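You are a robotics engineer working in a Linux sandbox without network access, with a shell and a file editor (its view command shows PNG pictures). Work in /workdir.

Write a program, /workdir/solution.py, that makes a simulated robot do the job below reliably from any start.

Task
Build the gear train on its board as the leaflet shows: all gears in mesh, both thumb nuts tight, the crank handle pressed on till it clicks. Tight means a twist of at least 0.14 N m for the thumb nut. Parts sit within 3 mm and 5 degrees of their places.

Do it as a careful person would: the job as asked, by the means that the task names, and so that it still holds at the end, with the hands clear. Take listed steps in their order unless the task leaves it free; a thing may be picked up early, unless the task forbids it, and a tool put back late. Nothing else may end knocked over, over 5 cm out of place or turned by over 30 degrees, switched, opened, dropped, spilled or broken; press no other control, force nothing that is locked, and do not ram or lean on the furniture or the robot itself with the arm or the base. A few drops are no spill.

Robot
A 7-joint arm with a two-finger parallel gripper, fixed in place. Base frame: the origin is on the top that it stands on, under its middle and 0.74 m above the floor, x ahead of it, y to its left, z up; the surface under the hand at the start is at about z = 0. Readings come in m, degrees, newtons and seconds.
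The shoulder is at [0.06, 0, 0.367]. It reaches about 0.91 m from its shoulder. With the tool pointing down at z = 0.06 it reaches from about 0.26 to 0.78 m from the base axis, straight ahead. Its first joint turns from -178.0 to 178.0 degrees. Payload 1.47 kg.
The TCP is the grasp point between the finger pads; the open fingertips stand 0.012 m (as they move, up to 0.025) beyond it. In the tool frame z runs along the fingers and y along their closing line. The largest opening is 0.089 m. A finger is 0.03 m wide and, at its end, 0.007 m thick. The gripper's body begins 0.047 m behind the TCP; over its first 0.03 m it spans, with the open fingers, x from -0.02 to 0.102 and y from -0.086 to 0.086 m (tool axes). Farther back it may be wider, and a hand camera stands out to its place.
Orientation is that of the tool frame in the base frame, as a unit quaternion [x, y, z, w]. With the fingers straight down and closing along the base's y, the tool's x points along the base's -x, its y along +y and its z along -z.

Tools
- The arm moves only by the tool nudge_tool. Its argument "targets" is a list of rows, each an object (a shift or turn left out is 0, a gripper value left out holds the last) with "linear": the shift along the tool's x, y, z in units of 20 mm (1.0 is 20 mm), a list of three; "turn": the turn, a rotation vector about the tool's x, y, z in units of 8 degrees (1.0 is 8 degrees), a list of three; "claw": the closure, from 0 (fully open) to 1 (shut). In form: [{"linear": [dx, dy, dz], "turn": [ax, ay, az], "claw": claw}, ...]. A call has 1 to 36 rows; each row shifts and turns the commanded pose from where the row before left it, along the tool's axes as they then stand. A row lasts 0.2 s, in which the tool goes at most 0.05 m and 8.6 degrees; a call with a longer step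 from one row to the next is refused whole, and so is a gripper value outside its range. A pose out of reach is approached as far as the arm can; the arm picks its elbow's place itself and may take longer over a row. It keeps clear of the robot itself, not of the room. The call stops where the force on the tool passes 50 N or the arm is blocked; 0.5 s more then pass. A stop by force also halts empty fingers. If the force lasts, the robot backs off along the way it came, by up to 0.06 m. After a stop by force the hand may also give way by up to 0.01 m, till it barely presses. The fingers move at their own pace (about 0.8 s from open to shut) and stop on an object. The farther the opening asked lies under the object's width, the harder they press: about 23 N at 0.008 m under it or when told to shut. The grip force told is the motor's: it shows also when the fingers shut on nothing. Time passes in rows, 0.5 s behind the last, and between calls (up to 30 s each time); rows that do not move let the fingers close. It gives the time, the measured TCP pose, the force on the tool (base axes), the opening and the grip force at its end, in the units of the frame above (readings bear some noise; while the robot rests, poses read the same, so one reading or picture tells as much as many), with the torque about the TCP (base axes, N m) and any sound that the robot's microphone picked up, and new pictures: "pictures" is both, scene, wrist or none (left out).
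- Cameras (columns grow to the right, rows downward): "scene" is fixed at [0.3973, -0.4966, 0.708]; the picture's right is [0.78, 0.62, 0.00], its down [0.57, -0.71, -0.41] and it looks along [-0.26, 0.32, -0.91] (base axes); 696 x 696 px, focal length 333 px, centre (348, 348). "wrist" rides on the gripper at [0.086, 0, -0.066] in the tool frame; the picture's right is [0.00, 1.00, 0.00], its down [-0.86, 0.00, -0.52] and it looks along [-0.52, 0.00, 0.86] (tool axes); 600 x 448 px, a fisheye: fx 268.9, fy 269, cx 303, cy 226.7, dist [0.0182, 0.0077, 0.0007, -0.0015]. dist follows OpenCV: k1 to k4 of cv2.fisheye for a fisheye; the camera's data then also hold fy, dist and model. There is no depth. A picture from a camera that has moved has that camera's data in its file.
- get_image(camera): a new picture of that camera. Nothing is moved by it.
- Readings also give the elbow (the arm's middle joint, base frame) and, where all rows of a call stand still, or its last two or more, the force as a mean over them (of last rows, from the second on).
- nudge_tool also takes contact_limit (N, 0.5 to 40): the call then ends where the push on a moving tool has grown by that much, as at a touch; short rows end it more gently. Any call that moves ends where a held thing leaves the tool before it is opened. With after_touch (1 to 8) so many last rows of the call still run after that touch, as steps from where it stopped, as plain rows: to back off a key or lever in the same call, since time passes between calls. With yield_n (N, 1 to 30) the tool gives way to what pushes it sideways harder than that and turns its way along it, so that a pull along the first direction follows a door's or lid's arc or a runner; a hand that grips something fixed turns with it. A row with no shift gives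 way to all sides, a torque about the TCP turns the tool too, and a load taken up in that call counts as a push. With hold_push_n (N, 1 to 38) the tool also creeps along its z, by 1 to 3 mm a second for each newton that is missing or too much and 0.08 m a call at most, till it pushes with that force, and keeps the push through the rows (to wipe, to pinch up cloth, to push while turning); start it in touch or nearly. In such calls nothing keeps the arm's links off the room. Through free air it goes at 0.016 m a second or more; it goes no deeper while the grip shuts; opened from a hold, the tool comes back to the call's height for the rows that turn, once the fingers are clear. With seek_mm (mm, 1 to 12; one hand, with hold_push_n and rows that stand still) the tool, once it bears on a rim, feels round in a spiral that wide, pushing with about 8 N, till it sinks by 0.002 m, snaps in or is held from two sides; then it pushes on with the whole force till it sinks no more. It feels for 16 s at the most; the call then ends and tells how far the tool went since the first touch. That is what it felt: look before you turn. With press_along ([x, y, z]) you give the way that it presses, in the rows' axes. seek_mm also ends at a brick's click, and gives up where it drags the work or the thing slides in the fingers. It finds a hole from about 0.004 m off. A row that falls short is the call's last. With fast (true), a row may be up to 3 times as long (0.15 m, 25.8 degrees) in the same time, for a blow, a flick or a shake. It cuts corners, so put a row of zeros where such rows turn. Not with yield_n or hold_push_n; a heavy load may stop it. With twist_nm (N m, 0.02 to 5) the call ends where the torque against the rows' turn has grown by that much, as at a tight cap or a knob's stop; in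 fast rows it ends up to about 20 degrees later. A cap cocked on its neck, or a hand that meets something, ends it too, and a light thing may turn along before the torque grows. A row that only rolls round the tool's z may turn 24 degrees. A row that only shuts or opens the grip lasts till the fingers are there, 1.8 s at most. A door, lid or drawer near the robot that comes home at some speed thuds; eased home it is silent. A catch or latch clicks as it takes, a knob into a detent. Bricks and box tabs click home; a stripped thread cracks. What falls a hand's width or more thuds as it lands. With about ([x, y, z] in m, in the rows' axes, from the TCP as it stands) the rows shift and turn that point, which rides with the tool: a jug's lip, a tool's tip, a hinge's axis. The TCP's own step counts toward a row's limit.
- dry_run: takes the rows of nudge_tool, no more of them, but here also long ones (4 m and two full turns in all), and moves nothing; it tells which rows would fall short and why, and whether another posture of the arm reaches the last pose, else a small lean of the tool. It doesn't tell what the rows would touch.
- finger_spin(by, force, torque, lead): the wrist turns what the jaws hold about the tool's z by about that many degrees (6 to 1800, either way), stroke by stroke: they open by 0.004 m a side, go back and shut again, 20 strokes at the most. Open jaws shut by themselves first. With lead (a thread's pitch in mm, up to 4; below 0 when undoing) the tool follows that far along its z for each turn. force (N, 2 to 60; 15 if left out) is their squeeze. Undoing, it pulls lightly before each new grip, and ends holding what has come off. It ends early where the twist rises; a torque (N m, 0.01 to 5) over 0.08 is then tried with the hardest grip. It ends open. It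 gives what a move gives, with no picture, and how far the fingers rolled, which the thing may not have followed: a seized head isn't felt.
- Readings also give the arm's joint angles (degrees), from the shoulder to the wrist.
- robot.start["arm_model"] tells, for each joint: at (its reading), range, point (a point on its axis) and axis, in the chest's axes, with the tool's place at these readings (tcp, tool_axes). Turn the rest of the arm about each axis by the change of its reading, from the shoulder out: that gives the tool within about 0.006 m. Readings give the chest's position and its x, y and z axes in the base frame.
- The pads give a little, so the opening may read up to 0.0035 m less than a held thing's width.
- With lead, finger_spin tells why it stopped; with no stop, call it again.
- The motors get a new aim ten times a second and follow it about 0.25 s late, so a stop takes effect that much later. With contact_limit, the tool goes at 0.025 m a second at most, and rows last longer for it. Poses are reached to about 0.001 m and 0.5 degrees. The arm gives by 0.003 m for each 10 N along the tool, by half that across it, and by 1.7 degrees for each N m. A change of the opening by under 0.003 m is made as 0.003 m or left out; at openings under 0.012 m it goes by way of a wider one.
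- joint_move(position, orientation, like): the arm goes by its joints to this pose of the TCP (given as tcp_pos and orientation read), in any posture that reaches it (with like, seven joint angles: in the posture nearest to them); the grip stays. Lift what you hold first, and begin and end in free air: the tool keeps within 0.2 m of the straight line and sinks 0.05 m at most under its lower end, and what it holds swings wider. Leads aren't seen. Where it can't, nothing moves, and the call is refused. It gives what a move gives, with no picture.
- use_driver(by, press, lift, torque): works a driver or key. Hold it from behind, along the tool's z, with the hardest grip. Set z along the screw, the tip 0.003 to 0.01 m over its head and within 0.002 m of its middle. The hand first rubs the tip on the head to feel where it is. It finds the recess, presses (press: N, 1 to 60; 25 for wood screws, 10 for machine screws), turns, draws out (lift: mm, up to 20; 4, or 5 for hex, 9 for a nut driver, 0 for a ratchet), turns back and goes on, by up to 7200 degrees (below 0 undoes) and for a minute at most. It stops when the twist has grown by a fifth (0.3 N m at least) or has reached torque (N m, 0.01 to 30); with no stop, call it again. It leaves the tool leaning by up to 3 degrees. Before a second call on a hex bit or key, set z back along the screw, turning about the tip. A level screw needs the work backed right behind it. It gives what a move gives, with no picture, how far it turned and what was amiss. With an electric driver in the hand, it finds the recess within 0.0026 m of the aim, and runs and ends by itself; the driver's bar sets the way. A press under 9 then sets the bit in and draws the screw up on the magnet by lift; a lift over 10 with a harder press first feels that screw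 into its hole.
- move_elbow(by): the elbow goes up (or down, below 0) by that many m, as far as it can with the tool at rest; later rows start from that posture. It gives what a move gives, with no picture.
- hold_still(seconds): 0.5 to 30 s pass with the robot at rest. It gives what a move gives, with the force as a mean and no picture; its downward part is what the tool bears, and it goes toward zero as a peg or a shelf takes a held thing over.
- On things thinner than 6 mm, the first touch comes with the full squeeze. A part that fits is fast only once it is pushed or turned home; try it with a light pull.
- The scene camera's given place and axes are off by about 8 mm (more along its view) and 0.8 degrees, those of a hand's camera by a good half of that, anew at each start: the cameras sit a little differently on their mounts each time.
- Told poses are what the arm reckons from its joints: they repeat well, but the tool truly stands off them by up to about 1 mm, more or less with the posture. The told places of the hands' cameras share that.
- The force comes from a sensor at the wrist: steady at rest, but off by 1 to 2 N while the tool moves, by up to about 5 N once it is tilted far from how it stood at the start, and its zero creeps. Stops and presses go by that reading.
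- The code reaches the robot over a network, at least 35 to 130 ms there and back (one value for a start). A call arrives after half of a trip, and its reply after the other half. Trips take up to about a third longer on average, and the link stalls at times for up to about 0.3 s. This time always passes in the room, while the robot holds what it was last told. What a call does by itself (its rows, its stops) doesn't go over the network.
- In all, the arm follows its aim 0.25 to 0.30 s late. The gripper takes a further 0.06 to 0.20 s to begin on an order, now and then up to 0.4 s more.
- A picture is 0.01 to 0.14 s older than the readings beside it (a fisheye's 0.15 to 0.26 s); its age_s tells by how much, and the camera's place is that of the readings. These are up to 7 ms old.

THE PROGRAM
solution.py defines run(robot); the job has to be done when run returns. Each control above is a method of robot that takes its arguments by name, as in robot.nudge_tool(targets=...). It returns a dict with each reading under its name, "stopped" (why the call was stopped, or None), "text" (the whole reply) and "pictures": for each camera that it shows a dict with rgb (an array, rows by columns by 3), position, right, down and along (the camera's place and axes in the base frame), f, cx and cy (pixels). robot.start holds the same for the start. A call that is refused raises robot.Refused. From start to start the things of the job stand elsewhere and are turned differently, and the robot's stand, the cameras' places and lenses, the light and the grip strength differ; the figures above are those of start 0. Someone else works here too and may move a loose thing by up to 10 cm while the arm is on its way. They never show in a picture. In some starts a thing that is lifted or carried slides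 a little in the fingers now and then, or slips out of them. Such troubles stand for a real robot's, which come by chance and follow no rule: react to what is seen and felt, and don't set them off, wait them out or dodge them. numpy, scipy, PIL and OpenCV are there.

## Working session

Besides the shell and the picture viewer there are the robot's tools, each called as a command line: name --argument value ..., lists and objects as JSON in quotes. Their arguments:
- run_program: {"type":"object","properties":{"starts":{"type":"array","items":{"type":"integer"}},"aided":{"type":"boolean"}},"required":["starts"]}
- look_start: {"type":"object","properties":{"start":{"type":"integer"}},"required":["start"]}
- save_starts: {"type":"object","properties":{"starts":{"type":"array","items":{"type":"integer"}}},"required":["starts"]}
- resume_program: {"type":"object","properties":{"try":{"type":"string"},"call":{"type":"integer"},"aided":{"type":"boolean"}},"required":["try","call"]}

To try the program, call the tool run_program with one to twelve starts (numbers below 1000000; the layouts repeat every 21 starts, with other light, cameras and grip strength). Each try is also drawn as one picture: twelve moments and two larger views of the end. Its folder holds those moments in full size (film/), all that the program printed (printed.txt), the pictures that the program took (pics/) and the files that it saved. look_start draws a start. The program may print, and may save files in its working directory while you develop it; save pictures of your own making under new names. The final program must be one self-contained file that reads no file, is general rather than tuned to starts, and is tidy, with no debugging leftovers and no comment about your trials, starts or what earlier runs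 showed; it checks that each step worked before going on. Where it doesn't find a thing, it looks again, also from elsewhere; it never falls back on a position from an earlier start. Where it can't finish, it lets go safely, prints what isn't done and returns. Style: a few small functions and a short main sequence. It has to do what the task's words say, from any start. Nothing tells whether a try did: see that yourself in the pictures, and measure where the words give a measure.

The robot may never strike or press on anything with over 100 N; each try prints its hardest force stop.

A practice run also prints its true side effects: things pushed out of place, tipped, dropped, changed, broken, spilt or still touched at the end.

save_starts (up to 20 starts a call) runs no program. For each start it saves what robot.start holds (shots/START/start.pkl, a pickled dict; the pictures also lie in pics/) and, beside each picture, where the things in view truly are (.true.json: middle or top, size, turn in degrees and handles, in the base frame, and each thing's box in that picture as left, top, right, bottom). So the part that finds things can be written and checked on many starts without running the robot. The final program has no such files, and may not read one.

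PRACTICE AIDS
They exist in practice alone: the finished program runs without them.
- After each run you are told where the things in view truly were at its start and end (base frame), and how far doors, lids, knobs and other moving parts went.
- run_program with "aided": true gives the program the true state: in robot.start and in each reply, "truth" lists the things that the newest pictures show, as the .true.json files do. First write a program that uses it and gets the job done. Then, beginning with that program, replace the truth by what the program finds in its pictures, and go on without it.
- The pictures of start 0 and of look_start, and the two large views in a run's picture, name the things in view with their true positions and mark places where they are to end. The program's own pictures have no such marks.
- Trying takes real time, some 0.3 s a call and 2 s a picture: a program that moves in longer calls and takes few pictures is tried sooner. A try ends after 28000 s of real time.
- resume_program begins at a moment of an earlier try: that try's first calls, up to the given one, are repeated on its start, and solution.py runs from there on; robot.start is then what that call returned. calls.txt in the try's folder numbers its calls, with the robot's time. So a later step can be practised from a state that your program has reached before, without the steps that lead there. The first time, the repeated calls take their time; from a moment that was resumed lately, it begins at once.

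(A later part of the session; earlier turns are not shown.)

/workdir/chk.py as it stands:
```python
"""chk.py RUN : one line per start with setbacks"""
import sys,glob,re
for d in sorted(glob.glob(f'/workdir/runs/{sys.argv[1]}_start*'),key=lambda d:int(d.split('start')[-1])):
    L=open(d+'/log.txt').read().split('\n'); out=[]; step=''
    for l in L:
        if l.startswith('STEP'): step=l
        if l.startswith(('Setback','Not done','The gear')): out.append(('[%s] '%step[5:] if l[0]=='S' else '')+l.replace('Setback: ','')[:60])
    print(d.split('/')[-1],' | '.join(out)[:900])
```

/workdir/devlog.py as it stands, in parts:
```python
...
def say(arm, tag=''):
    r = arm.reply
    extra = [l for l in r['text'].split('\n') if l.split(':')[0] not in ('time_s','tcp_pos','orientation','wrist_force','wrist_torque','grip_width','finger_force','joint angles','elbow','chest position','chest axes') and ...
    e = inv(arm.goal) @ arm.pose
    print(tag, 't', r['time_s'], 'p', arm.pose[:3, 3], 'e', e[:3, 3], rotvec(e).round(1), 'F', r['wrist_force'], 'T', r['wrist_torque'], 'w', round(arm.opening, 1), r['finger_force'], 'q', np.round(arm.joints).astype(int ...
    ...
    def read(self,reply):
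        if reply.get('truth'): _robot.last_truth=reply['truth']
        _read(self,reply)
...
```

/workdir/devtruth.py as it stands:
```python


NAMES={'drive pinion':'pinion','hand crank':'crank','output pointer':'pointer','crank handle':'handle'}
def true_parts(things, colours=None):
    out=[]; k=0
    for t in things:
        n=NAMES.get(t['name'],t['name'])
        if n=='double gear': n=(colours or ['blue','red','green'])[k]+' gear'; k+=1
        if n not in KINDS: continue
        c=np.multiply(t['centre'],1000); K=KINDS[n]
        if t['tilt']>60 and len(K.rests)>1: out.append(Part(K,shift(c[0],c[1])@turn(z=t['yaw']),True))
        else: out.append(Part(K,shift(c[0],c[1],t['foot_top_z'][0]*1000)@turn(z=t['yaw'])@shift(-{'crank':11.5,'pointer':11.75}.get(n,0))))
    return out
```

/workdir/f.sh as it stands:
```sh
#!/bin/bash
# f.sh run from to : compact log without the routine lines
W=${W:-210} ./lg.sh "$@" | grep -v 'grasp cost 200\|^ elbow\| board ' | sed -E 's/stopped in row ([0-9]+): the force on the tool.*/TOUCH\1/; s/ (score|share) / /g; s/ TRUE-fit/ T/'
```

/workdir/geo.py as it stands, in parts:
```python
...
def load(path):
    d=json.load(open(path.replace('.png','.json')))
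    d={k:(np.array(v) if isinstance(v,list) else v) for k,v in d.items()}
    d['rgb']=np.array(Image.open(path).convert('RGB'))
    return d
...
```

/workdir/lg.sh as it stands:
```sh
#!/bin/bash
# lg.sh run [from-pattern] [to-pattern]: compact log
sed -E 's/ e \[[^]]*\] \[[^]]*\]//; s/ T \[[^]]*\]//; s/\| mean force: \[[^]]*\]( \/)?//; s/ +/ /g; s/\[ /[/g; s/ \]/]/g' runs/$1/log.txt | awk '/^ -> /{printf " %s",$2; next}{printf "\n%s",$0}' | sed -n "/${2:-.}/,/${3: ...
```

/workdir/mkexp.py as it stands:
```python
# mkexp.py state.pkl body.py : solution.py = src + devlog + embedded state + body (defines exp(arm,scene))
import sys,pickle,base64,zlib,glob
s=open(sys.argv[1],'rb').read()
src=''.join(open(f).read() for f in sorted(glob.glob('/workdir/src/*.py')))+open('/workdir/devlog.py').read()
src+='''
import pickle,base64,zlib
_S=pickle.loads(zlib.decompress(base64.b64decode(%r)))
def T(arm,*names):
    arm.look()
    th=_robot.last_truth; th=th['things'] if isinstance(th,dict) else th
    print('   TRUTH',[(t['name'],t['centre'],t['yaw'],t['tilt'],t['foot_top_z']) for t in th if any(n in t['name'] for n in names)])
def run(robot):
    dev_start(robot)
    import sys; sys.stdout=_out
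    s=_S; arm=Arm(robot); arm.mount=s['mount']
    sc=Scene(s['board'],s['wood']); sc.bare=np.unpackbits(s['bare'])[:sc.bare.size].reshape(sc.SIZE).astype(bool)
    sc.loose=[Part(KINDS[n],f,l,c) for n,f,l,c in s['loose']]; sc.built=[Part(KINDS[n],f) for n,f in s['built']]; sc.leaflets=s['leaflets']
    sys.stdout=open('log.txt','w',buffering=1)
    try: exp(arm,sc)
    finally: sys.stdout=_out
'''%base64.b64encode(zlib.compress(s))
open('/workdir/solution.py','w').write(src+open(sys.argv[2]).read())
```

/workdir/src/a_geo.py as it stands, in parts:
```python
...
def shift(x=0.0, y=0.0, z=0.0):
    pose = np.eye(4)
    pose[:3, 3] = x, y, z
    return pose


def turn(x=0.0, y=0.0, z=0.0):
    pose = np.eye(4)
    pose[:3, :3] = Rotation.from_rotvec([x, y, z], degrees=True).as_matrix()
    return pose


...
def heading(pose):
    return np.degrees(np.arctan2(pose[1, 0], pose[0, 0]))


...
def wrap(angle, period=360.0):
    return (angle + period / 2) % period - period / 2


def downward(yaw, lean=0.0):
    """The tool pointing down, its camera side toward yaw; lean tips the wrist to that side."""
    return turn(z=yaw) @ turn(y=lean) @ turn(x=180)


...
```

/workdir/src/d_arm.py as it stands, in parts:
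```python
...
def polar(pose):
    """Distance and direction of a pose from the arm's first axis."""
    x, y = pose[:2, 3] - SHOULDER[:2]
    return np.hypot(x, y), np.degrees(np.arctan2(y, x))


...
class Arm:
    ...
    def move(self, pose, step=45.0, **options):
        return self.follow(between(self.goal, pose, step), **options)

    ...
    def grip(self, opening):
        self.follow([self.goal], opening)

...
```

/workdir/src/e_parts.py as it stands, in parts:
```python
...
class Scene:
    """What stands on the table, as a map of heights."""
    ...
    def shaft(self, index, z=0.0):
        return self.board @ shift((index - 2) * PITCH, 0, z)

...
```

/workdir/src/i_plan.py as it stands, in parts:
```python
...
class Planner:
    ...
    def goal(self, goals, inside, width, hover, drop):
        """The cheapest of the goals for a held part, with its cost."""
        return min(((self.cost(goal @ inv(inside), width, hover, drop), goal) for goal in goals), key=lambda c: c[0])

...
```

run_program --starts '[4,5,9,11,13,16,17,19]' --aided true

```text
start 4: the program ran to its end; ended at 1322 s after 659 calls; force stops 0; side effects: none; picture: runs/023_start4/film.png
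truly, at the start (base frame, m): drive pinion middle [0.372, -0.066, 0.029], turned -37.0 degrees; double gear middle [0.463, 0.185, 0.011], turned 167.0 degrees; double gear middle [0.215, 0.096, 0.011], turned -50.0 degrees; double gear middle [0.169, 0.222, 0.011], turned -58.0 degrees; output gear middle [0.401, 0.032, 0.012], turned -130.0 degrees; short spacer middle [0.281, -0.398, 0.006], turned -172.0 degrees; short spacer middle [0.194, -0.53, 0.006], turned -98.0 degrees; medium spacer middle [0.403, -0.428, 0.012], turned -76.0 degrees; medium spacer middle [0.198, -0.667, 0.012], turned -79.0 degrees; long spacer middle [0.154, -0.265, 0.017], turned 5.0 degrees; bridge bar middle [0.406, -0.234, 0.005], turned -54.0 degrees; hand crank middle [0.007, -0.277, 0.011], turned -172.0 degrees; output pointer middle [0.222, -0.739, 0.005], turned -71.0 degrees; thumb nut middle [0.348, -0.46, 0.007], turned -26.0 degrees; thumb nut middle [0.413, -0.334, 0.007], turned 130.0 degrees; crank handle middle [0.212, -0.43, 0.009], turned -90.0 degrees
truly, at the end (base frame, m): drive pinion middle [0.26, -0.095, 0.05], turned -29.0 degrees; double gear middle [0.26, -0.147, 0.032], turned 72.0 degrees; double gear middle [0.26, -0.2, 0.043], turned -173.0 degrees; double gear middle [0.26, -0.252, 0.055], turned -171.0 degrees; output gear middle [0.26, -0.305, 0.067], turned 152.0 degrees; medium spacer middle [0.26, -0.147, 0.055], turned -45.0 degrees; bridge bar middle [0.26, -0.2, 0.071], turned -90.0 degrees; hand crank middle [0.26, -0.082, 0.079], turned 91.0 degrees; output pointer middle [0.26, -0.317, 0.073], turned -88.0 degrees; thumb nut middle [0.26, -0.253, 0.084], turned 31.0 degrees; thumb nut middle [0.26, -0.147, 0.084], turned 152.0 degrees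; crank handle middle [0.26, -0.065, 0.09], turned 170.0 degrees; gear train leaflet middle [0.577, -0.213, 0.133], turned -91.0 degrees
built 15 | Setback: the short spacer is not in the fingers | Setback: the output gear is not in the fingers | Setback: the handle is not in the fingers

start 5: the program ran to its end; ended at 1265 s after 586 calls; force stops 0; side effects: none; picture: runs/023_start5/film.png
truly, at the start (base frame, m): drive pinion middle [0.364, -0.352, 0.029], turned -10.0 degrees; double gear middle [0.395, 0.059, 0.011], turned -169.0 degrees; double gear middle [0.381, -0.124, 0.011], turned -8.0 degrees; double gear middle [0.27, 0.157, 0.011], turned -30.0 degrees; output gear middle [0.381, -0.241, 0.012], turned -168.0 degrees; short spacer middle [0.303, -0.758, 0.006], turned -14.0 degrees; short spacer middle [0.322, -0.58, 0.006], turned 120.0 degrees; medium spacer middle [0.251, -0.761, 0.012], turned 90.0 degrees; medium spacer middle [0.342, -0.69, 0.012], turned -17.0 degrees; long spacer middle [0.424, -0.32, 0.017], turned -64.0 degrees; bridge bar middle [0.153, -0.312, 0.005], turned 75.0 degrees; hand crank middle [0.351, -0.477, 0.011], turned 86.0 degrees; output pointer middle [0.395, -0.585, 0.005], turned -28.0 degrees; thumb nut middle [0.301, -0.529, 0.007], turned 128.0 degrees; thumb nut middle [0.267, -0.655, 0.007], turned 170.0 degrees; crank handle middle [0.176, -0.558, 0.009], turned -107.0 degrees
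truly, at the end (base frame, m): drive pinion middle [0.26, -0.194, 0.05], turned 31.0 degrees; double gear middle [0.26, -0.247, 0.032], turned 132.0 degrees; double gear middle [0.26, -0.3, 0.043], turned -114.0 degrees; double gear middle [0.26, -0.352, 0.055], turned -110.0 degrees; output gear middle [0.26, -0.405, 0.067], turned 152.0 degrees; bridge bar middle [0.26, -0.3, 0.071], turned 90.0 degrees; hand crank middle [0.26, -0.182, 0.079], turned 91.0 degrees; output pointer middle [0.261, -0.417, 0.073], turned -88.0 degrees; thumb nut middle [0.26, -0.247, 0.084], turned 153.0 degrees; thumb nut middle [0.26, -0.353, 0.084], turned 156.0 degrees; crank handle middle [0.259, -0.165, 0.09], turned -47.0 degrees; gear train leaflet middle [0.578, -0.308, 0.133], turned -90.0 degrees
built 15 | Setback: the thumb nut is not in the fingers

start 9: the program ran to its end; ended at 1490 s after 710 calls; force stops 0; side effects: none; picture: runs/023_start9/film.png
truly, at the start (base frame, m): drive pinion middle [0.302, 0.319, 0.029], turned 113.0 degrees; double gear middle [0.489, 0.3, 0.011], turned 29.0 degrees; double gear middle [0.25, 0.159, 0.011], turned -57.0 degrees; double gear middle [0.207, 0.314, 0.011], turned -161.0 degrees; output gear middle [0.415, 0.126, 0.012], turned -86.0 degrees; short spacer middle [0.388, -0.531, 0.006], turned 62.0 degrees; short spacer middle [0.42, -0.367, 0.006], turned 4.0 degrees; medium spacer middle [0.382, -0.161, 0.012], turned 82.0 degrees; medium spacer middle [0.428, -0.409, 0.012], turned 18.0 degrees; long spacer middle [0.308, -0.58, 0.017], turned -24.0 degrees; bridge bar middle [0.399, 0.026, 0.005], turned -22.0 degrees; hand crank middle [0.055, -0.466, 0.011], turned 17.0 degrees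; output pointer middle [0.167, -0.361, 0.005], turned -9.0 degrees; thumb nut middle [0.396, -0.286, 0.007], turned 40.0 degrees; thumb nut middle [0.519, -0.54, 0.007], turned -132.0 degrees; crank handle middle [0.319, -0.353, 0.009], turned 146.0 degrees
truly, at the end (base frame, m): drive pinion middle [0.26, 0.005, 0.05], turned 88.0 degrees; double gear middle [0.26, -0.047, 0.032], turned -48.0 degrees; double gear middle [0.26, -0.1, 0.043], turned -172.0 degrees; double gear middle [0.26, -0.152, 0.055], turned 69.0 degrees; output gear middle [0.26, -0.205, 0.068], turned -148.0 degrees; medium spacer middle [0.26, -0.047, 0.055], turned 49.0 degrees; bridge bar middle [0.26, -0.1, 0.071], turned -90.0 degrees; hand crank middle [0.055, -0.466, 0.011], turned 17.0 degrees; output pointer middle [0.167, -0.361, 0.005], turned -9.0 degrees; thumb nut middle [0.26, -0.047, 0.084], turned -180.0 degrees; thumb nut middle [0.47, 0.209, 0.007], turned -151.0 degrees; crank handle middle [0.319, -0.353, 0.009], turned 146.0 degrees; gear train leaflet middle [0.579, -0.1, 0.133], turned -90.0 degrees
built 11 | Setback: the thumb nut does not get tight | Setback: the thumb nut does not go onto its shaft | Setback: the thumb nut does not go onto its shaft | Setback: the thumb nut does not go onto its shaft | Setback: the thumb nut does not go onto its shaft | Setback: the thumb nut does not go onto its shaft | Setback: the thumb nut does not go onto its shaft | Setback: the thumb nut does not go onto its shaft | Not done: thumb nut, thumb nut, handle, crank with handle, pointer

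start 11: the program ran to its end; ended at 1227 s after 592 calls; force stops 0; side effects: none; picture: runs/023_start11/film.png
truly, at the start (base frame, m): drive pinion middle [0.316, 0.017, 0.029], turned -10.0 degrees; double gear middle [0.392, 0.142, 0.011], turned 96.0 degrees; double gear middle [0.192, 0.114, 0.011], turned 176.0 degrees; double gear middle [0.323, 0.277, 0.011], turned -47.0 degrees; output gear middle [0.405, -0.133, 0.012], turned 141.0 degrees; short spacer middle [0.36, -0.62, 0.006], turned -144.0 degrees; short spacer middle [0.08, -0.277, 0.006], turned 154.0 degrees; medium spacer middle [0.335, -0.246, 0.012], turned 45.0 degrees; medium spacer middle [0.345, -0.417, 0.012], turned 27.0 degrees; long spacer middle [0.417, -0.642, 0.017], turned 142.0 degrees; bridge bar middle [0.423, -0.269, 0.005], turned 68.0 degrees; hand crank middle [0.313, -0.719, 0.011], turned 126.0 degrees; output pointer middle [0.222, -0.624, 0.005], turned -154.0 degrees; thumb nut middle [0.15, -0.544, 0.007], turned -156.0 degrees; thumb nut middle [0.235, -0.463, 0.007], turned -101.0 degrees; crank handle middle [0.372, -0.469, 0.009], turned -14.0 degrees
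truly, at the end (base frame, m): drive pinion middle [0.26, -0.095, 0.05], turned -29.0 degrees; double gear middle [0.26, -0.147, 0.032], turned 12.0 degrees; double gear middle [0.26, -0.2, 0.043], turned 67.0 degrees; double gear middle [0.26, -0.253, 0.055], turned -171.0 degrees; output gear middle [0.26, -0.305, 0.067], turned 152.0 degrees; medium spacer middle [0.26, -0.147, 0.055], turned 42.0 degrees; bridge bar middle [0.26, -0.2, 0.071], turned 90.0 degrees; hand crank middle [0.26, -0.082, 0.079], turned 91.0 degrees; output pointer middle [0.261, -0.317, 0.073], turned -88.0 degrees; thumb nut middle [0.26, -0.253, 0.084], turned -147.0 degrees; thumb nut middle [0.26, -0.147, 0.084], turned -84.0 degrees; crank handle middle [0.259, -0.065, 0.09], turned -88.0 degrees; gear train leaflet middle [0.579, -0.2, 0.133], turned -90.0 degrees
built 15 | Setback: the way is barred

start 13: the program ran to its end; ended at 1273 s after 598 calls; force stops 0; side effects: none; picture: runs/023_start13/film.png
truly, at the start (base frame, m): drive pinion middle [0.434, 0.038, 0.029], turned -174.0 degrees; double gear middle [0.373, 0.193, 0.011], turned -159.0 degrees; double gear middle [0.17, 0.056, 0.011], turned -22.0 degrees; double gear middle [0.172, 0.21, 0.011], turned 128.0 degrees; output gear middle [0.391, -0.167, 0.012], turned 6.0 degrees; short spacer middle [0.424, -0.498, 0.006], turned -157.0 degrees; short spacer middle [0.064, -0.479, 0.006], turned -80.0 degrees; medium spacer middle [0.212, -0.693, 0.012], turned -116.0 degrees; medium spacer middle [0.189, -0.603, 0.012], turned -172.0 degrees; long spacer middle [0.364, -0.246, 0.017], turned -113.0 degrees; bridge bar middle [0.064, -0.333, 0.005], turned -41.0 degrees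; hand crank middle [0.38, -0.697, 0.011], turned -149.0 degrees; output pointer middle [0.304, -0.45, 0.005], turned -95.0 degrees; thumb nut middle [0.24, -0.548, 0.007], turned 106.0 degrees; thumb nut middle [0.41, -0.302, 0.007], turned -107.0 degrees; crank handle middle [0.395, -0.405, 0.009], turned 152.0 degrees
truly, at the end (base frame, m): drive pinion middle [0.26, -0.095, 0.05], turned 150.0 degrees; double gear middle [0.26, -0.147, 0.032], turned 132.0 degrees; double gear middle [0.26, -0.2, 0.043], turned 7.0 degrees; double gear middle [0.26, -0.253, 0.055], turned 69.0 degrees; output gear middle [0.26, -0.305, 0.067], turned 33.0 degrees; medium spacer middle [0.26, -0.147, 0.055], turned -85.0 degrees; bridge bar middle [0.26, -0.2, 0.071], turned -90.0 degrees; hand crank middle [0.26, -0.082, 0.079], turned 90.0 degrees; output pointer middle [0.26, -0.317, 0.073], turned -87.0 degrees; thumb nut middle [0.26, -0.253, 0.084], turned 92.0 degrees; thumb nut middle [0.26, -0.147, 0.084], turned -28.0 degrees; crank handle middle [0.26, -0.065, 0.09], turned 11.0 degrees; gear train leaflet middle [0.574, -0.214, 0.133], turned -92.0 degrees
built 15 | Setback: the way is barred | Setback: the handle is not in the fingers

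start 16: the program ran to its end; ended at 971 s after 520 calls; force stops 0; side effects: none; picture: runs/023_start16/film.png
truly, at the start (base frame, m): drive pinion middle [0.345, -0.371, 0.029], turned -53.0 degrees; double gear middle [0.465, 0.29, 0.011], turned -71.0 degrees; double gear middle [0.311, 0.182, 0.011], turned 160.0 degrees; double gear middle [0.275, 0.308, 0.011], turned -68.0 degrees; output gear middle [0.387, 0.019, 0.012], turned 28.0 degrees; short spacer middle [0.382, -0.501, 0.006], turned -27.0 degrees; short spacer middle [0.201, -0.564, 0.006], turned -103.0 degrees; medium spacer middle [0.328, -0.456, 0.012], turned -107.0 degrees; medium spacer middle [0.26, -0.601, 0.012], turned -25.0 degrees; long spacer middle [0.273, -0.437, 0.017], turned 139.0 degrees; bridge bar middle [0.396, -0.168, 0.005], turned 39.0 degrees; hand crank middle [0.257, -0.377, 0.011], turned 92.0 degrees; output pointer middle [0.203, -0.507, 0.005], turned 71.0 degrees; thumb nut middle [0.15, -0.193, 0.007], turned 180.0 degrees; thumb nut middle [0.529, -0.426, 0.007], turned 103.0 degrees; crank handle middle [0.153, -0.447, 0.009], turned -130.0 degrees
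truly, at the end (base frame, m): drive pinion middle [0.26, -0.044, 0.05], turned -29.0 degrees; double gear middle [0.26, -0.097, 0.032], turned -168.0 degrees; double gear middle [0.26, -0.15, 0.044], turned 67.0 degrees; double gear middle [0.26, -0.203, 0.055], turned -172.0 degrees; output gear middle [0.346, -0.194, 0.027], turned -33.0 degrees; short spacer middle [0.382, -0.501, 0.006], turned -27.0 degrees; medium spacer middle [0.26, -0.601, 0.012], turned -25.0 degrees; long spacer middle [0.26, -0.255, 0.038], turned -162.0 degrees; bridge bar middle [0.398, -0.168, 0.005], turned 40.0 degrees; hand crank middle [0.257, -0.377, 0.011], turned 92.0 degrees; output pointer middle [0.203, -0.507, 0.005], turned 71.0 degrees; thumb nut middle [0.15, -0.193, 0.007], turned 180.0 degrees; thumb nut middle [0.529, -0.426, 0.007], turned 103.0 degrees; crank handle middle [0.153, -0.447, 0.009], turned -130.0 degrees; gear train leaflet middle [0.579, -0.15, 0.133], turned -90.0 degrees
built 7 | Setback: the output gear is not in the fingers | Setback: no output gear was found | Setback: no output gear was found | Setback: no output gear was found | Setback: no output gear was found | Setback: no output gear was found | Setback: no output gear was found | Setback: no output gear was found | Not done: output gear, medium spacer, short spacer, bridge bar, thumb

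start 17: the program ran to its end; ended at 1316 s after 621 calls; force stops 0; side effects: none; picture: runs/023_start17/film.png
truly, at the start (base frame, m): drive pinion middle [0.386, -0.12, 0.029], turned -164.0 degrees; double gear middle [0.387, 0.335, 0.011], turned -19.0 degrees; double gear middle [0.118, -0.168, 0.011], turned -84.0 degrees; double gear middle [0.187, 0.192, 0.011], turned 159.0 degrees; output gear middle [0.382, 0.108, 0.012], turned 35.0 degrees; short spacer middle [0.341, -0.524, 0.006], turned 54.0 degrees; short spacer middle [0.174, -0.382, 0.006], turned -97.0 degrees; medium spacer middle [0.301, -0.37, 0.012], turned 13.0 degrees; medium spacer middle [0.462, -0.564, 0.012], turned 31.0 degrees; long spacer middle [0.347, -0.409, 0.017], turned 2.0 degrees; bridge bar middle [0.4, -0.312, 0.005], turned 150.0 degrees; hand crank middle [0.394, -0.208, 0.011], turned 3.0 degrees; output pointer middle [0.344, -0.652, 0.005], turned 157.0 degrees; thumb nut middle [0.291, -0.532, 0.007], turned 47.0 degrees; thumb nut middle [0.293, -0.458, 0.007], turned -9.0 degrees; crank handle middle [0.11, -0.347, 0.009], turned 137.0 degrees
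truly, at the end (base frame, m): drive pinion middle [0.26, -0.045, 0.05], turned 151.0 degrees; double gear middle [0.26, -0.097, 0.032], turned -109.0 degrees; double gear middle [0.26, -0.15, 0.043], turned -112.0 degrees; double gear middle [0.26, -0.203, 0.055], turned 68.0 degrees; output gear middle [0.26, -0.255, 0.067], turned -27.0 degrees; medium spacer middle [0.26, -0.097, 0.055], turned 76.0 degrees; bridge bar middle [0.26, -0.15, 0.071], turned 90.0 degrees; hand crank middle [0.26, -0.032, 0.079], turned 91.0 degrees; output pointer middle [0.261, -0.267, 0.073], turned -87.0 degrees; thumb nut middle [0.26, -0.203, 0.084], turned 94.0 degrees; thumb nut middle [0.26, -0.097, 0.084], turned 34.0 degrees; crank handle middle [0.26, -0.015, 0.09], turned -176.0 degrees; gear train leaflet middle [0.58, -0.134, 0.133], turned -90.0 degrees
built 15 | Setback: the long spacer is not in the fingers | Setback: the pinion has slid in the fingers | Setback: the blue gear is not in the fingers | Setback: the red gear is not in the fingers

start 19: the program ran to its end; ended at 947 s after 507 calls; force stops 0; side effects: none; picture: runs/023_start19/film.png
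truly, at the start (base frame, m): drive pinion middle [0.367, -0.183, 0.029], turned -150.0 degrees; double gear middle [0.451, 0.145, 0.011], turned 178.0 degrees; double gear middle [0.2, 0.022, 0.011], turned -26.0 degrees; double gear middle [0.235, 0.216, 0.011], turned -37.0 degrees; output gear middle [0.332, 0.048, 0.012], turned -169.0 degrees; short spacer middle [0.38, -0.467, 0.006], turned -30.0 degrees; short spacer middle [0.319, -0.373, 0.006], turned 47.0 degrees; medium spacer middle [0.37, -0.311, 0.012], turned 107.0 degrees; medium spacer middle [0.32, -0.692, 0.012], turned -86.0 degrees; long spacer middle [0.202, -0.772, 0.017], turned -128.0 degrees; bridge bar middle [0.283, -0.492, 0.005], turned -117.0 degrees; hand crank middle [0.397, -0.615, 0.011], turned 24.0 degrees; output pointer middle [0.106, -0.677, 0.005], turned 163.0 degrees; thumb nut middle [0.207, -0.517, 0.007], turned -115.0 degrees; thumb nut middle [0.126, -0.457, 0.007], turned -164.0 degrees; crank handle middle [0.165, -0.569, 0.009], turned -111.0 degrees
truly, at the end (base frame, m): drive pinion middle [0.21, -0.145, 0.05], turned -89.0 degrees; double gear middle [0.21, -0.197, 0.032], turned 71.0 degrees; double gear middle [0.21, -0.25, 0.044], turned -112.0 degrees; double gear middle [0.296, -0.25, 0.022], turned 140.0 degrees; output gear middle [0.332, 0.048, 0.012], turned -169.0 degrees; short spacer middle [0.38, -0.467, 0.006], turned -30.0 degrees; medium spacer middle [0.21, -0.302, 0.033], turned 118.0 degrees; medium spacer middle [0.32, -0.692, 0.012], turned -86.0 degrees; long spacer middle [0.21, -0.355, 0.038], turned -112.0 degrees; bridge bar middle [0.283, -0.492, 0.005], turned -117.0 degrees; hand crank middle [0.397, -0.615, 0.011],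 turned 24.0 degrees; output pointer middle [0.106, -0.677, 0.005], turned 163.0 degrees; thumb nut middle [0.207, -0.517, 0.007], turned -115.0 degrees; thumb nut middle [0.126, -0.457, 0.007], turned -164.0 degrees; crank handle middle [0.165, -0.569, 0.009], turned -111.0 degrees; gear train leaflet middle [0.513, -0.214, 0.133], turned -92.0 degrees
built 6 | Setback: the green gear is not in the fingers | Setback: no green gear was found | Setback: no green gear was found | Setback: no green gear was found | Setback: no green gear was found | Setback: no green gear was found | Setback: no green gear was found | Setback: no green gear was found | Not done: green gear, output gear, medium spacer, short spacer, bridge
```

```bash
cd /workdir; python chk.py 023; W=250 ./f.sh 023_start9 'STEP thumb nut 1 0' 'STEP thumb nut . 2'; cat drops.py; python drops.py 0 | tail -30
```

```text
023_start4 [short spacer 2 0 t 128.3] the short spacer is not in the fingers | [output gear 4 0 t 464.8] the output gear is not in the fingers | [handle None 0 t 1019.3] the handle is not in the fingers | The gear train is built.
023_start5 [thumb nut 3 0 t 804.8] the thumb nut is not in the fingers | The gear train is built.
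023_start9 [thumb nut 1 0 t 603.4] the thumb nut does not get tight | [thumb nut 1 1 t 860.9] the thumb nut does not go onto its shaft | [thumb nut 1 2 t 954.0] the thumb nut does not go onto its shaft | [thumb nut 1 3 t 1043.1] the thumb nut does not go onto its shaft | [thumb nut 1 4 t 1130.8] the thumb nut does not go onto its shaft | [thumb nut 1 5 t 1214.6] the thumb nut does not go onto its shaft | [thumb nut 1 6 t 1306.6] the thumb nut does not go onto its shaft | [thumb nut 1 7 t 1395.0] the thumb nut does not go onto its shaft | Not done: thumb nut, thumb nut, handle, crank with handle, p
023_start11 [red gear 2 0 t 354.6] the way is barred | The gear train is built.
023_start13 [red gear 2 0 t 346.1] the way is barred | [handle None 0 t 1017.4] the handle is not in the fingers | The gear train is built.
023_start16 [output gear 4 0 t 441.2] the output gear is not in the fingers | [output gear 4 1 t 460.7] no output gear was found | [output gear 4 2 t 538.2] no output gear was found | [output gear 4 3 t 608.7] no output gear was found | [output gear 4 4 t 679.6] no output gear was found | [output gear 4 5 t 754.1] no output gear was found | [output gear 4 6 t 824.5] no output gear was found | [output gear 4 7 t 895.5] no output gear was found | Not done: output gear, medium spacer, short spacer, bridge b
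023_start17 [long spacer 4 0 t 219.6] the long spacer is not in the fingers | [pinion 0 0 t 291.4] the pinion has slid in the fingers | [blue gear 1 0 t 358.7] the blue gear is not in the fingers | [red gear 2 0 t 427.8] the red gear is not in the fingers | The gear train is built.
023_start19 [green gear 3 0 t 398.4] the green gear is not in the fingers | [green gear 3 1 t 420.7] no green gear was found | [green gear 3 2 t 498.3] no green gear was found | [green gear 3 3 t 572.0] no green gear was found | [green gear 3 4 t 644.8] no green gear was found | [green gear 3 5 t 720.5] no green gear was found | [green gear 3 6 t 794.3] no green gear was found | [green gear 3 7 t 866.0] no green gear was found | Not done: green gear, output gear, medium spacer, short spac
STEP thumb nut 1 0 t 603.4
 located thumb nut 0 0.76 0.86 [395.36 -285.11 7.01] -21.654936254101795 x_059_near
 grasp cost 23 (0, 19, 25.5)
 gripped t 618.0 p [394.6 -285.4 27.6] F [-0.2, 0.0, 0.5] w 25.9 27.9 q [-27, 33, -11, 132, 22, 16, -35] 
 in hand [0.84 0.77 0.75 0.28 0.74 0.3 0.24 0.29] [-0.06 -0.31 0.04] [0.02 0.19 -1.02] swell -0.16 T [0.5 -0. 0.3] tilt 0/0 x_060_held
 lowered to 86.5, left 0.7 t 628.3 p [258.8 -46.6 114.8] F [1.5, -2.2, 0.8] w 25.9 27.5 q [5, -23, -32, 181, -32, 22, 36] | 
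 lowered to 83.2, left 2.2 t 629.9 p [258.8 -46.8 113.] F [1.5, -0.3, -0.5] w 25.9 27.7 q [6, -22, -32, 180, -32, 21, 36] | TOUCH5
 spun t 690.6 p [259.4 -47.4 113.] F [-0.1, -0.6, 0.0] w 38.7 0.1 q [-15, -20, 4, 181, 5, 19, 164] fingers rolled: 440.0 / strokes: 8
 spun t 759.1 p [259.7 -47.2 111.9] F [-0.2, -0.5, 0.1] w 40.0 0.1 q [-28, -20, 25, 181, 27, 20, 168] fingers rolled: 498.0 / strokes: 8
 spun t 819.5 p [259.8 -47.4 109.2] F [-0.4, -0.3, -0.3] w 38.7 0.0 q [-28, -19, 25, 181, 28, 19, 148] fingers rolled: 880.0 / strokes: 6
 spun t 857.3 p [259.3 -47.3 108.6] F [-0.4, 0.6, 0.9] w 25.9 28.0 q [-26, -19, 23, 181, 26, 18, 129] | fingers rolled: 162.0 / strokes: 7 / stopped: the arm has no room for the strokes
 spun t 858.2 p [259.3 -47.3 108.6] F [1.9, -1.4, 0.1] w 25.9 27.8 q [-26, -19, 23, 181, 26, 18, 129] | fingers rolled: 0.0 / strokes: 0 / stopped: the wrist has no room to roll
 spun t 859.1 p [259.3 -47.3 108.6] F [1.6, -1.6, 0.1] w 25.9 27.3 q [-26, -19, 23, 181, 26, 18, 130] | fingers rolled: 0.0 / strokes: 0 / stopped: the wrist has no room to roll
Setback: the thumb nut does not get tight
 t 860.9 p [259.3 -47.3 108.6] F [0.2, -0.4, 0.2] w 35.8 0.0 q [-26, -19, 23, 181, 26, 18, 130] | out of reach, approached as far as the arm can: row 1 (row 1: the arm would meet the robot's body; short by 0.006 m and 0.0 degrees)
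STEP thumb nut 1 1 t 860.9
 located thumb nut 0 0.78 0.90 [518.79 -538.67 7.] -11.16106767033951 x_061_near
 grasp cost 23 (0, -22, 25.5)
 gripped t 878.0 p [518.7 -538.6 28.1] F [0.3, -0.4, 0.1] w 25.9 28.6 q [-54, 76, 9, 45, -10, 58, 25] 
 in hand [0.86 0.82 0.81 0.79 0.8 0.8 0.78 0.79] [0.7 0.06 0.24] [-0. 0.31 0.03] swell -0.09 T [-0.4 -0.1 0.8] tilt 0/0 x_062_held
 lowered to 86.5, left 5.4 t 891.5 p [259. -46.1 120.2] F [0.6, -0.3, 0.0] w 25.9 27.6 q [4, -25, -29, 181, -30, 24, 35] | TOUCH1
 in hand [0.79 0.69 0.73 0.28 0.7 0.3 0.62 0.32] [-0.2 -0.34 -0.04] [-0.02 0.29 -0.27] swell -0.10 T [0.2 -0.1 0.] tilt 0/0 x_063_held
 lowered to 86.5, left 5.4 t 899.8 p [258.1 -46.6 120.2] F [0.1, -0.8, -0.2] w 25.9 27.9 q [4, -25, -30, 181, -30, 24, 34] | TOUCH3
 felt t 917.0 p [259.7 -45.4 118.4] F [1.5, -0.7, 1.2] w 25.9 27.5 q [3, -24, -28, 181, -28, 23, 34] the tool went since the first touch: [0.0012, 0.0012, -0.0017]
 in hand [0.62 0.73 0.68 0.7 0.67 0.25 0.27 0.27] [-0.8 -0.1 -1.59] [-0.04 0.24 1.01] swell -0.01 T [0.4 -0.1 -0.2] tilt 0/0 x_064_held
 lowered to 86.5, left 4.7 t 925.0 p [259.5 -46.4 117.9] F [0.0, -0.6, 3.0] w 25.9 28.1 q [4, -23, -29, 180, -28, 24, 32] | TOUCH1
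 felt t 942.0 p [261.7 -45.1 117.6] F [0.9, -0.3, 0.4] w 25.9 27.9 q [4, -23, -27, 180, -26, 23, 32] the tool went since the first touch: [0.0021, 0.0014, -0.0003]
Setback: the thumb nut does not go onto its shaft
 t 943.2 p [261.2 -45.6 124.4] F [0.2, -0.7, -0.5] w 25.9 27.9 q [3, -26, -27, 180, -26, 26, 32] | 
 lowered to -0.3, left 0.1 t 951.4 p [470.2 209. 26.5] F [0.0, -0.9, -0.4] w 25.9 28.4 q [36, 35, -7, 128, 15, 18, -15] | 
STEP thumb nut 1 2 t 954.0
import glob,re,sys
for f in sorted(glob.glob('/workdir/runs/*/log.txt')):
    L=open(f).read().split('\n'); g=None; name=''
    for i,l in enumerate(L):
        if l.startswith('STEP'): name=l[5:22]
        m=re.search(r't ([\d.]+) p \[([^]]*)\]',l)
        if 'gripped' in l: g=m
        if 'left the tool' in l and m and g and f.split('/')[-2]>=sys.argv[1]:
            a=[float(x) for x in g.group(2).split()]; b=[float(x) for x in m.group(2).split()]
            print(f.split('/')[-2],name,'dt %.1f'%(float(m.group(1))-float(g.group(1))),'d',[round(y-x) for x,y in zip(a,b)],re.search(r'row \d+',l).group(0))
020_start14 pinion 0 0 t 290. dt 2.6 d [-1, 1, 90] row 4
021_start10 blue gear 1 0 t 2 dt 3.6 d [-71, -135, 87] row 9
021_start15 pinion 0 0 t 245. dt 2.7 d [-11, -9, 70] row 4
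022_start3 handle None 1 t 1 dt 5.1 d [69, 54, 50] row 15
023_start16 output gear 4 0 t dt 4.3 d [-126, -273, 99] row 13
023_start17 blue gear 1 0 t 3 dt 3.2 d [-26, -87, 73] row 6
023_start17 red gear 2 0 t 42 dt 3.2 d [15, -17, 110] row 6
023_start19 green gear 3 0 t  dt 6.4 d [-25, -519, 99] row 24
023_start4 output gear 4 0 t dt 3.1 d [-19, -42, 88] row 6
```

```bash
cd /workdir && for r in 023_start4 023_start17 021_start3 023_start5; do echo $r; W=230 ./f.sh $r 'STEP thumb nut 1 0' 'STEP [hc]' | grep 'spun\|lowered to 8[0-4]' | sed -E 's/F \[[^]]*\]//'; done; python - <<'EOF'
exec(open('/workdir/dev.py').read())
B=pickle.load(open('/workdir/boards.pkl','rb'))
for s in range(21):
    b=B[s]; sc=Scene(shift(b[0]*1000,b[1]*1000)@turn(z=b[2])); print(s,[round(polar(sc.shaft(i))[0]) for i in range(5)],end=' | ')
EOF
```

```text
023_start4
 lowered to 81.7, left 3.2 t 671.8 p [258.9 -146.6 111.8]  w 26.0 24.9 q [-28, -10, -11, 174, -8, 17, -1] | TOUCH3
 spun t 735.0 p [259.6 -147. 108.]  w 39.2 0.0 q [-51, -9, 18, 173, 10, 16, 169] fingers rolled: 1080.0 / strokes: 7
 spun t 796.4 p [260.4 -146.2 105.6]  w 39.2 0.1 q [-48, -8, 14, 173, 7, 15, 161] fingers rolled: 890.0 / strokes: 6
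 spun t 828.6 p [259.9 -146.9 105.5]  w 39.2 0.0 q [-24, -8, -14, 173, -10, 15, 0] fingers rolled: 183.0 / strokes: 4 / stopped: the twist at the wrist rose to the torque asked for
 lowered to 82.4, left 2.1 t 862.6 p [258.7 -252. 111.8]  w 26.0 24.6 q [-36, 2, -15, 160, 2, 18, -23] | TOUCH5
 spun t 924.9 p [259.6 -252. 108.4]  w 39.2 0.1 q [-18, 3, -32, 160, 2, 18, 157] fingers rolled: 1080.0 / strokes: 7
 spun t 984.7 p [259.7 -252.9 105.8]  w 39.2 0.1 q [-14, 5, -36, 158, 8, 19, 152] fingers rolled: 900.0 / strokes: 6
 spun t 1008.4 p [259.2 -253. 105.8]  w 39.2 0.1 q [-1, 6, -48, 159, 13, 19, 87] fingers rolled: 170.0 / strokes: 3 / stopped: the twist at the wrist rose to the torque asked for
023_start17
 lowered to 82.2, left 2.7 t 742.6 p [259. -96.5 112.1]  w 25.9 27.6 q [-26, -16, 0, 179, 0, 17, 4] | TOUCH4
 spun t 805.3 p [259.3 -97.6 108.6]  w 39.2 0.0 q [-41, -15, 23, 178, 22, 16, 119] fingers rolled: 1030.0 / strokes: 7
 spun t 867.1 p [259.3 -97.1 105.3]  w 39.2 0.0 q [-46, -14, 29, 178, 24, 15, 140] fingers rolled: 920.0 / strokes: 6
 spun t 900.7 p [260.4 -97.3 104.4]  w 39.2 0.1 q [-23, -12, -5, 179, -6, 14, 4] fingers rolled: 194.0 / strokes: 4 / stopped: the twist at the wrist rose to the torque asked for
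 lowered to 83.3, left 1.0 t 936.9 p [259.3 -202.3 111.7]  w 25.9 27.7 q [-32, -4, -15, 167, -3, 17, -14] | TOUCH6
 spun t 1000.2 p [259.6 -202.2 107.3]  w 39.2 0.1 q [-37, -2, -9, 166, -4, 16, 158] fingers rolled: 1070.0 / strokes: 7
 spun t 1062.8 p [260.4 -202.4 104.2]  w 38.9 0.1 q [-30, -1, -15, 166, -2, 16, 147] fingers rolled: 890.0 / strokes: 6
 spun t 1095.9 p [259.9 -202.4 103.2]  w 38.9 0.0 q [-25, -1, -21, 166, -4, 16, -17] fingers rolled: 182.0 / strokes: 4 / stopped: the twist at the wrist rose to the torque asked for
021_start3
 lowered to 82.3, left 2.1 t 753.5 p [210.7 -147.2 111.6]  w 26.0 27.8 q [-37, -18, -13, 180, -13, 18, -7] | TOUCH4
 spun t 817.3 p [210.8 -147.5 108.4]  w 39.2 0.1 q [-57, -17, 22, 180, 24, 16, 131] fingers rolled: 1060.0 / strokes: 7
 spun t 877.7 p [211.2 -147.6 106.5]  w 38.7 0.0 q [-62, -17, 28, 180, 27, 17, 120] fingers rolled: 890.0 / strokes: 6
 spun t 911.0 p [211.2 -147.6 104.9]  w 39.2 0.1 q [-30, -15, -22, 180, -22, 16, -62] fingers rolled: 187.0 / strokes: 4 / stopped: the twist at the wrist rose to the torque asked for
 lowered to 80.6, left 4.0 t 962.6 p [211.3 -253. 112.1]  w 26.0 27.4 q [-50, -2, -10, 165, -1, 18, 30] | TOUCH4
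 spun t 1026.0 p [211.5 -253.1 107.7]  w 38.7 0.1 q [-40, -1, -19, 165, -1, 16, 150] fingers rolled: 1020.0 / strokes: 7
 spun t 1086.6 p [211.2 -251.9 104.7]  w 39.2 0.1 q [-35, -1, -24, 165, -3, 14, 152] fingers rolled: 900.0 / strokes: 6
 spun t 1120.3 p [211.8 -252.6 104.1]  w 39.2 0.1 q [-32, 0, -27, 166, -3, 14, -29] fingers rolled: 232.0 / strokes: 4 / stopped: the twist at the wrist rose to the torque asked for
023_start5
 lowered to 82.2, left 1.3 t 645.1 p [259.7 -247.4 112.4]  w 26.0 28.3 q [-32, 1, -19, 160, 1, 19, -22] | TOUCH6
 spun t 708.2 p [260.6 -247.7 107.8]  w 38.8 0.0 q [-18, 3, -32, 160, 6, 17, 145] fingers rolled: 1070.0 / strokes: 7
 spun t 769.1 p [260.6 -247.3 105.3]  w 39.2 0.1 q [-15, 4, -34, 160, 5, 16, 158] fingers rolled: 910.0 / strokes: 6
 spun t 793.5 p [260.5 -247.4 104.4]  w 39.2 0.0 q [-20, 4, -30, 160, 3, 16, 94] fingers rolled: 132.0 / strokes: 3 / stopped: the twist at the wrist rose to the torque asked for
 lowered to 82.2, left 0.8 t 859.9 p [260.2 -352.2 112.6]  w 26.0 27.9 q [-37, 14, -22, 143, 13, 24, 21] | TOUCH6
 spun t 923.0 p [260.8 -353.9 108.8]  w 38.8 0.0 q [4, 31, -60, 138, 49, 36, 166] fingers rolled: 1070.0 / strokes: 7
 spun t 984.9 p [260.8 -353.3 105.9]  w 38.8 0.0 q [5, 33, -61, 138, 52, 37, 165] fingers rolled: 900.0 / strokes: 6
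 spun t 1009.6 p [260.5 -352.9 104.9]  w 39.2 0.0 q [-4, 26, -52, 140, 42, 31, 114] fingers rolled: 131.0 / strokes: 3 / stopped: the twist at the wrist rose to the torque asked for
0 [197, 214, 242, 278, 318] | 1 [238, 255, 281, 313, 351] | 2 [282, 321, 364, 409, 455] | 3 [178, 212, 252, 296, 343] | 4 [225, 252, 286, 325, 367] | 5 [285, 324, 367, 412, 459] | 6 [204, 224, 253, 289, 330] | 7 [452, 405, 361, 318, 279] | 8 [230, 259, 294, 334, 377] | 9 [200, 207, 225, 254, 289] | 10 [195, 233, 276, 322, 370] | 11 [223, 249, 283, 322, 364] | 12 [217, 242, 274, 313, 355] | 13 [225, 252, 286, 325, 367] | 14 [192, 201, 222, 253, 290] | 15 [197, 199, 213, 239, 272] | 16 [200, 220, 251, 287, 328] | 17 [214, 235, 265, 301, 342] | 18 [251, 284, 322, 364, 408] | 19 [206, 245, 289, 335, 383] | 20 [218, 209, 214, 231, 258] | 
```

```bash
cd /workdir && for r in 021_start14 020_start0 020_start6 016_start0; do echo $r; W=260 ./f.sh $r 'STEP thumb nut 1 0' 'STEP thumb nut 3' | grep 'spun\|lowered to 8[0-4]' | sed -E 's/F \[[^]]*\]//'; done; grep -n 'finger_spin' runs/023_start9/calls.txt | head -3;  grep -B3 -m1 'finger_spin' runs/023_start9/calls.txt; grep -B6 -m1 'finger_spin' runs/023_start4/calls.txt; grep 'spun' runs/023_start4/log.txt | head -3
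```

```text
021_start14
 lowered to 82.9, left 1.4 t 658.2 p [259.9 -97.2 111.4]  w 26.0 27.6 q [-28, -15, 3, 178, 2, 17, 3] | TOUCH5
 spun t 719.7 p [259.5 -97.4 108.2]  w 39.2 0.1 q [-40, -15, 22, 178, 21, 16, 112] fingers rolled: 1020.0 / strokes: 7
 spun t 779.9 p [261.4 -97.6 105.2]  w 39.2 0.1 q [-44, -13, 26, 177, 22, 16, 131] fingers rolled: 920.0 / strokes: 6
 spun t 812.6 p [259.7 -97.1 104.1]  w 38.8 0.0 q [-23, -12, -5, 178, -5, 14, 4] fingers rolled: 194.0 / strokes: 4 / stopped: the twist at the wrist rose to the torque asked for
020_start0
 spun t 691.1 p [259.8 -97.4 111.3]  w 39.2 0.0 q [-45, -17, 29, 178, 27, 18, 158] fingers rolled: 1070.0 / strokes: 7
 spun t 751.8 p [259.7 -96.9 108.5]  w 39.2 0.0 q [-46, -16, 32, 178, 28, 16, 149] fingers rolled: 890.0 / strokes: 6
 spun t 795.4 p [259.8 -96.9 107.1]  w 39.2 0.1 q [-22, -14, -7, 180, -8, 13, -3] fingers rolled: 342.0 / strokes: 5 / stopped: the twist at the wrist rose to the torque asked for
020_start6
016_start0
 spun t 723.4 p [259.9 -97.2 113.4]  w 39.2 0.0 q [-43, -17, 26, 178, 25, 19, 128] fingers rolled: 1040.0 / strokes: 7
 spun t 783.9 p [260. -96.7 109.9]  w 39.2 0.0 q [-46, -16, 30, 178, 26, 17, 140] fingers rolled: 910.0 / strokes: 6
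 spun t 819.3 p [259.9 -96.8 108.3]  w 39.2 0.0 q [-35, -15, 14, 179, 11, 15, 78] fingers rolled: 299.0 / strokes: 4 / stopped: the twist at the wrist rose to the torque asked for
403:403 690.6 s finger_spin
404:404 759.1 s finger_spin
405:405 819.5 s finger_spin
400 626.7 s nudge_tool
401 628.3 s nudge_tool
402 629.9 s nudge_tool
403 690.6 s finger_spin
430 666.2 s nudge_tool
431 667.6 s nudge_tool
432 668.3 s nudge_tool
433 669.1 s nudge_tool
434 670.7 s nudge_tool
435 671.8 s nudge_tool
436 735.0 s finger_spin
    spun t 735.0 p [ 259.6 -147.   108. ] e [ 0.83 -0.02  3.8 ] [  -0.4   -0.1 -179.4] F [-0.3, 0.1, 0.7] T [-0.01, -0.02, 0.03] w 39.2 0.0 q [-51, -9, 18, 173, 10, 16, 169] | mean force: [-0.21, -0.06, 0.66] / fingers rolled: 1080.0 / strokes: 7
    spun t 796.4 p [ 260.4 -146.2  105.6] e [-0.28  1.11  2.39] [ 0.  -0.  -9.8] F [-0.5, 0.1, 0.6] T [-0.02, -0.06, 0.03] w 39.2 0.1 q [-48, -8, 14, 173, 7, 15, 161] | mean force: [-0.41, -0.24, 0.15] / fingers rolled: 890.0 / strokes: 6
    spun t 828.6 p [ 259.9 -146.9  105.5] e [ 0.21 -0.83  0.1 ] [  -0.8    0.7 -172.2] F [-0.3, 0.1, 0.5] T [-0.01, -0.03, 0.03] w 39.2 0.0 q [-24, -8, -14, 173, -10, 15, 0] | mean force: [-0.13, 0.08, 0.63] / fingers rolled: 183.0 / strokes: 4 / stopped: the twist at the wrist rose to the torque asked for
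```

```bash
cd /workdir && cat > e8.py <<'EOF'
def exp(arm,scene):
    def raw(rows_,**o):
        arm.read(arm.robot.nudge_tool(targets=rows_,**o))
    def roll(a,step,**o):
        n=int(abs(a)/step+0.999)
        raw([{"turn":[0,0,a/n/8]}]*n,**o)
        arm.goal=arm.pose if arm.reply['stopped'] else arm.goal@turn(z=a)
    say(arm,'start')
    az=polar(arm.pose)[1]; print('roll',wrap(heading(arm.pose)-az))
    T(arm,'nut')
    axis=scene.shaft(1)[:2,3]; z=112.0; h=heading(arm.pose)
    arm.goal=arm.pose
    arm.grip(37); roll(-60,24); h+=60
    for i in range(26):
        pose=shift(*axis,z)@downward(h)
        arm.move(pose); arm.grip(0); 
        roll(120,20 if i<14 else 4,twist_nm=0.1); say(arm,'stroke %d'%i)
        if arm.reply['stopped']:
            for k in range(4):
                roll(10,0.5,twist_nm=0.1); say(arm,'  slow')
                if abs(arm.reply['wrist_torque'][2])>0.22: break
            arm.grip(37); T(arm,'nut'); break
        if i%3==0: T(arm,'nut')
        arm.grip(37); roll(-120,24); z-=0.42
EOF
python mkexp.py runs/023_start9/state_0603.pkl e8.py
```

```text
(no output)
```

resume_program --try "023_start9" --call 402 --aided true

```text
start 9: the program ran to its end; ended at 797 s after 103 calls; force stops 0; side effects: none; picture: runs/024_start9/film.png
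truly, at the start (base frame, m): drive pinion middle [0.302, 0.319, 0.029], turned 113.0 degrees; double gear middle [0.489, 0.3, 0.011], turned 29.0 degrees; double gear middle [0.25, 0.159, 0.011], turned -57.0 degrees; double gear middle [0.207, 0.314, 0.011], turned -161.0 degrees; output gear middle [0.415, 0.126, 0.012], turned -86.0 degrees; short spacer middle [0.388, -0.531, 0.006], turned 62.0 degrees; short spacer middle [0.42, -0.367, 0.006], turned 4.0 degrees; medium spacer middle [0.382, -0.161, 0.012], turned 82.0 degrees; medium spacer middle [0.428, -0.409, 0.012], turned 18.0 degrees; long spacer middle [0.308, -0.58, 0.017], turned -24.0 degrees; bridge bar middle [0.399, 0.026, 0.005], turned -22.0 degrees; hand crank middle [0.055, -0.466, 0.011], turned 17.0 degrees; output pointer middle [0.167, -0.361, 0.005], turned -9.0 degrees; thumb nut middle [0.396, -0.286, 0.007], turned 40.0 degrees; thumb nut middle [0.519, -0.54, 0.007], turned -132.0 degrees; crank handle middle [0.319, -0.353, 0.009], turned 146.0 degrees
truly, at the end (base frame, m): drive pinion middle [0.26, 0.005, 0.05], turned 88.0 degrees; double gear middle [0.26, -0.047, 0.032], turned -48.0 degrees; double gear middle [0.26, -0.1, 0.043], turned -172.0 degrees; double gear middle [0.26, -0.152, 0.055], turned 69.0 degrees; output gear middle [0.26, -0.205, 0.068], turned -148.0 degrees; short spacer middle [0.26, -0.1, 0.06], turned 107.0 degrees; medium spacer middle [0.26, -0.047, 0.055], turned 49.0 degrees; bridge bar middle [0.26, -0.1, 0.071], turned -90.0 degrees; hand crank middle [0.055, -0.466, 0.011], turned 17.0 degrees; output pointer middle [0.167, -0.361, 0.005], turned -9.0 degrees; thumb nut middle [0.26, -0.047, 0.084], turned 49.0 degrees; thumb nut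 middle [0.519, -0.54, 0.007], turned -132.0 degrees; crank handle middle [0.319, -0.353, 0.009], turned 146.0 degrees; gear train leaflet middle [0.579, -0.1, 0.133], turned -90.0 degrees
```

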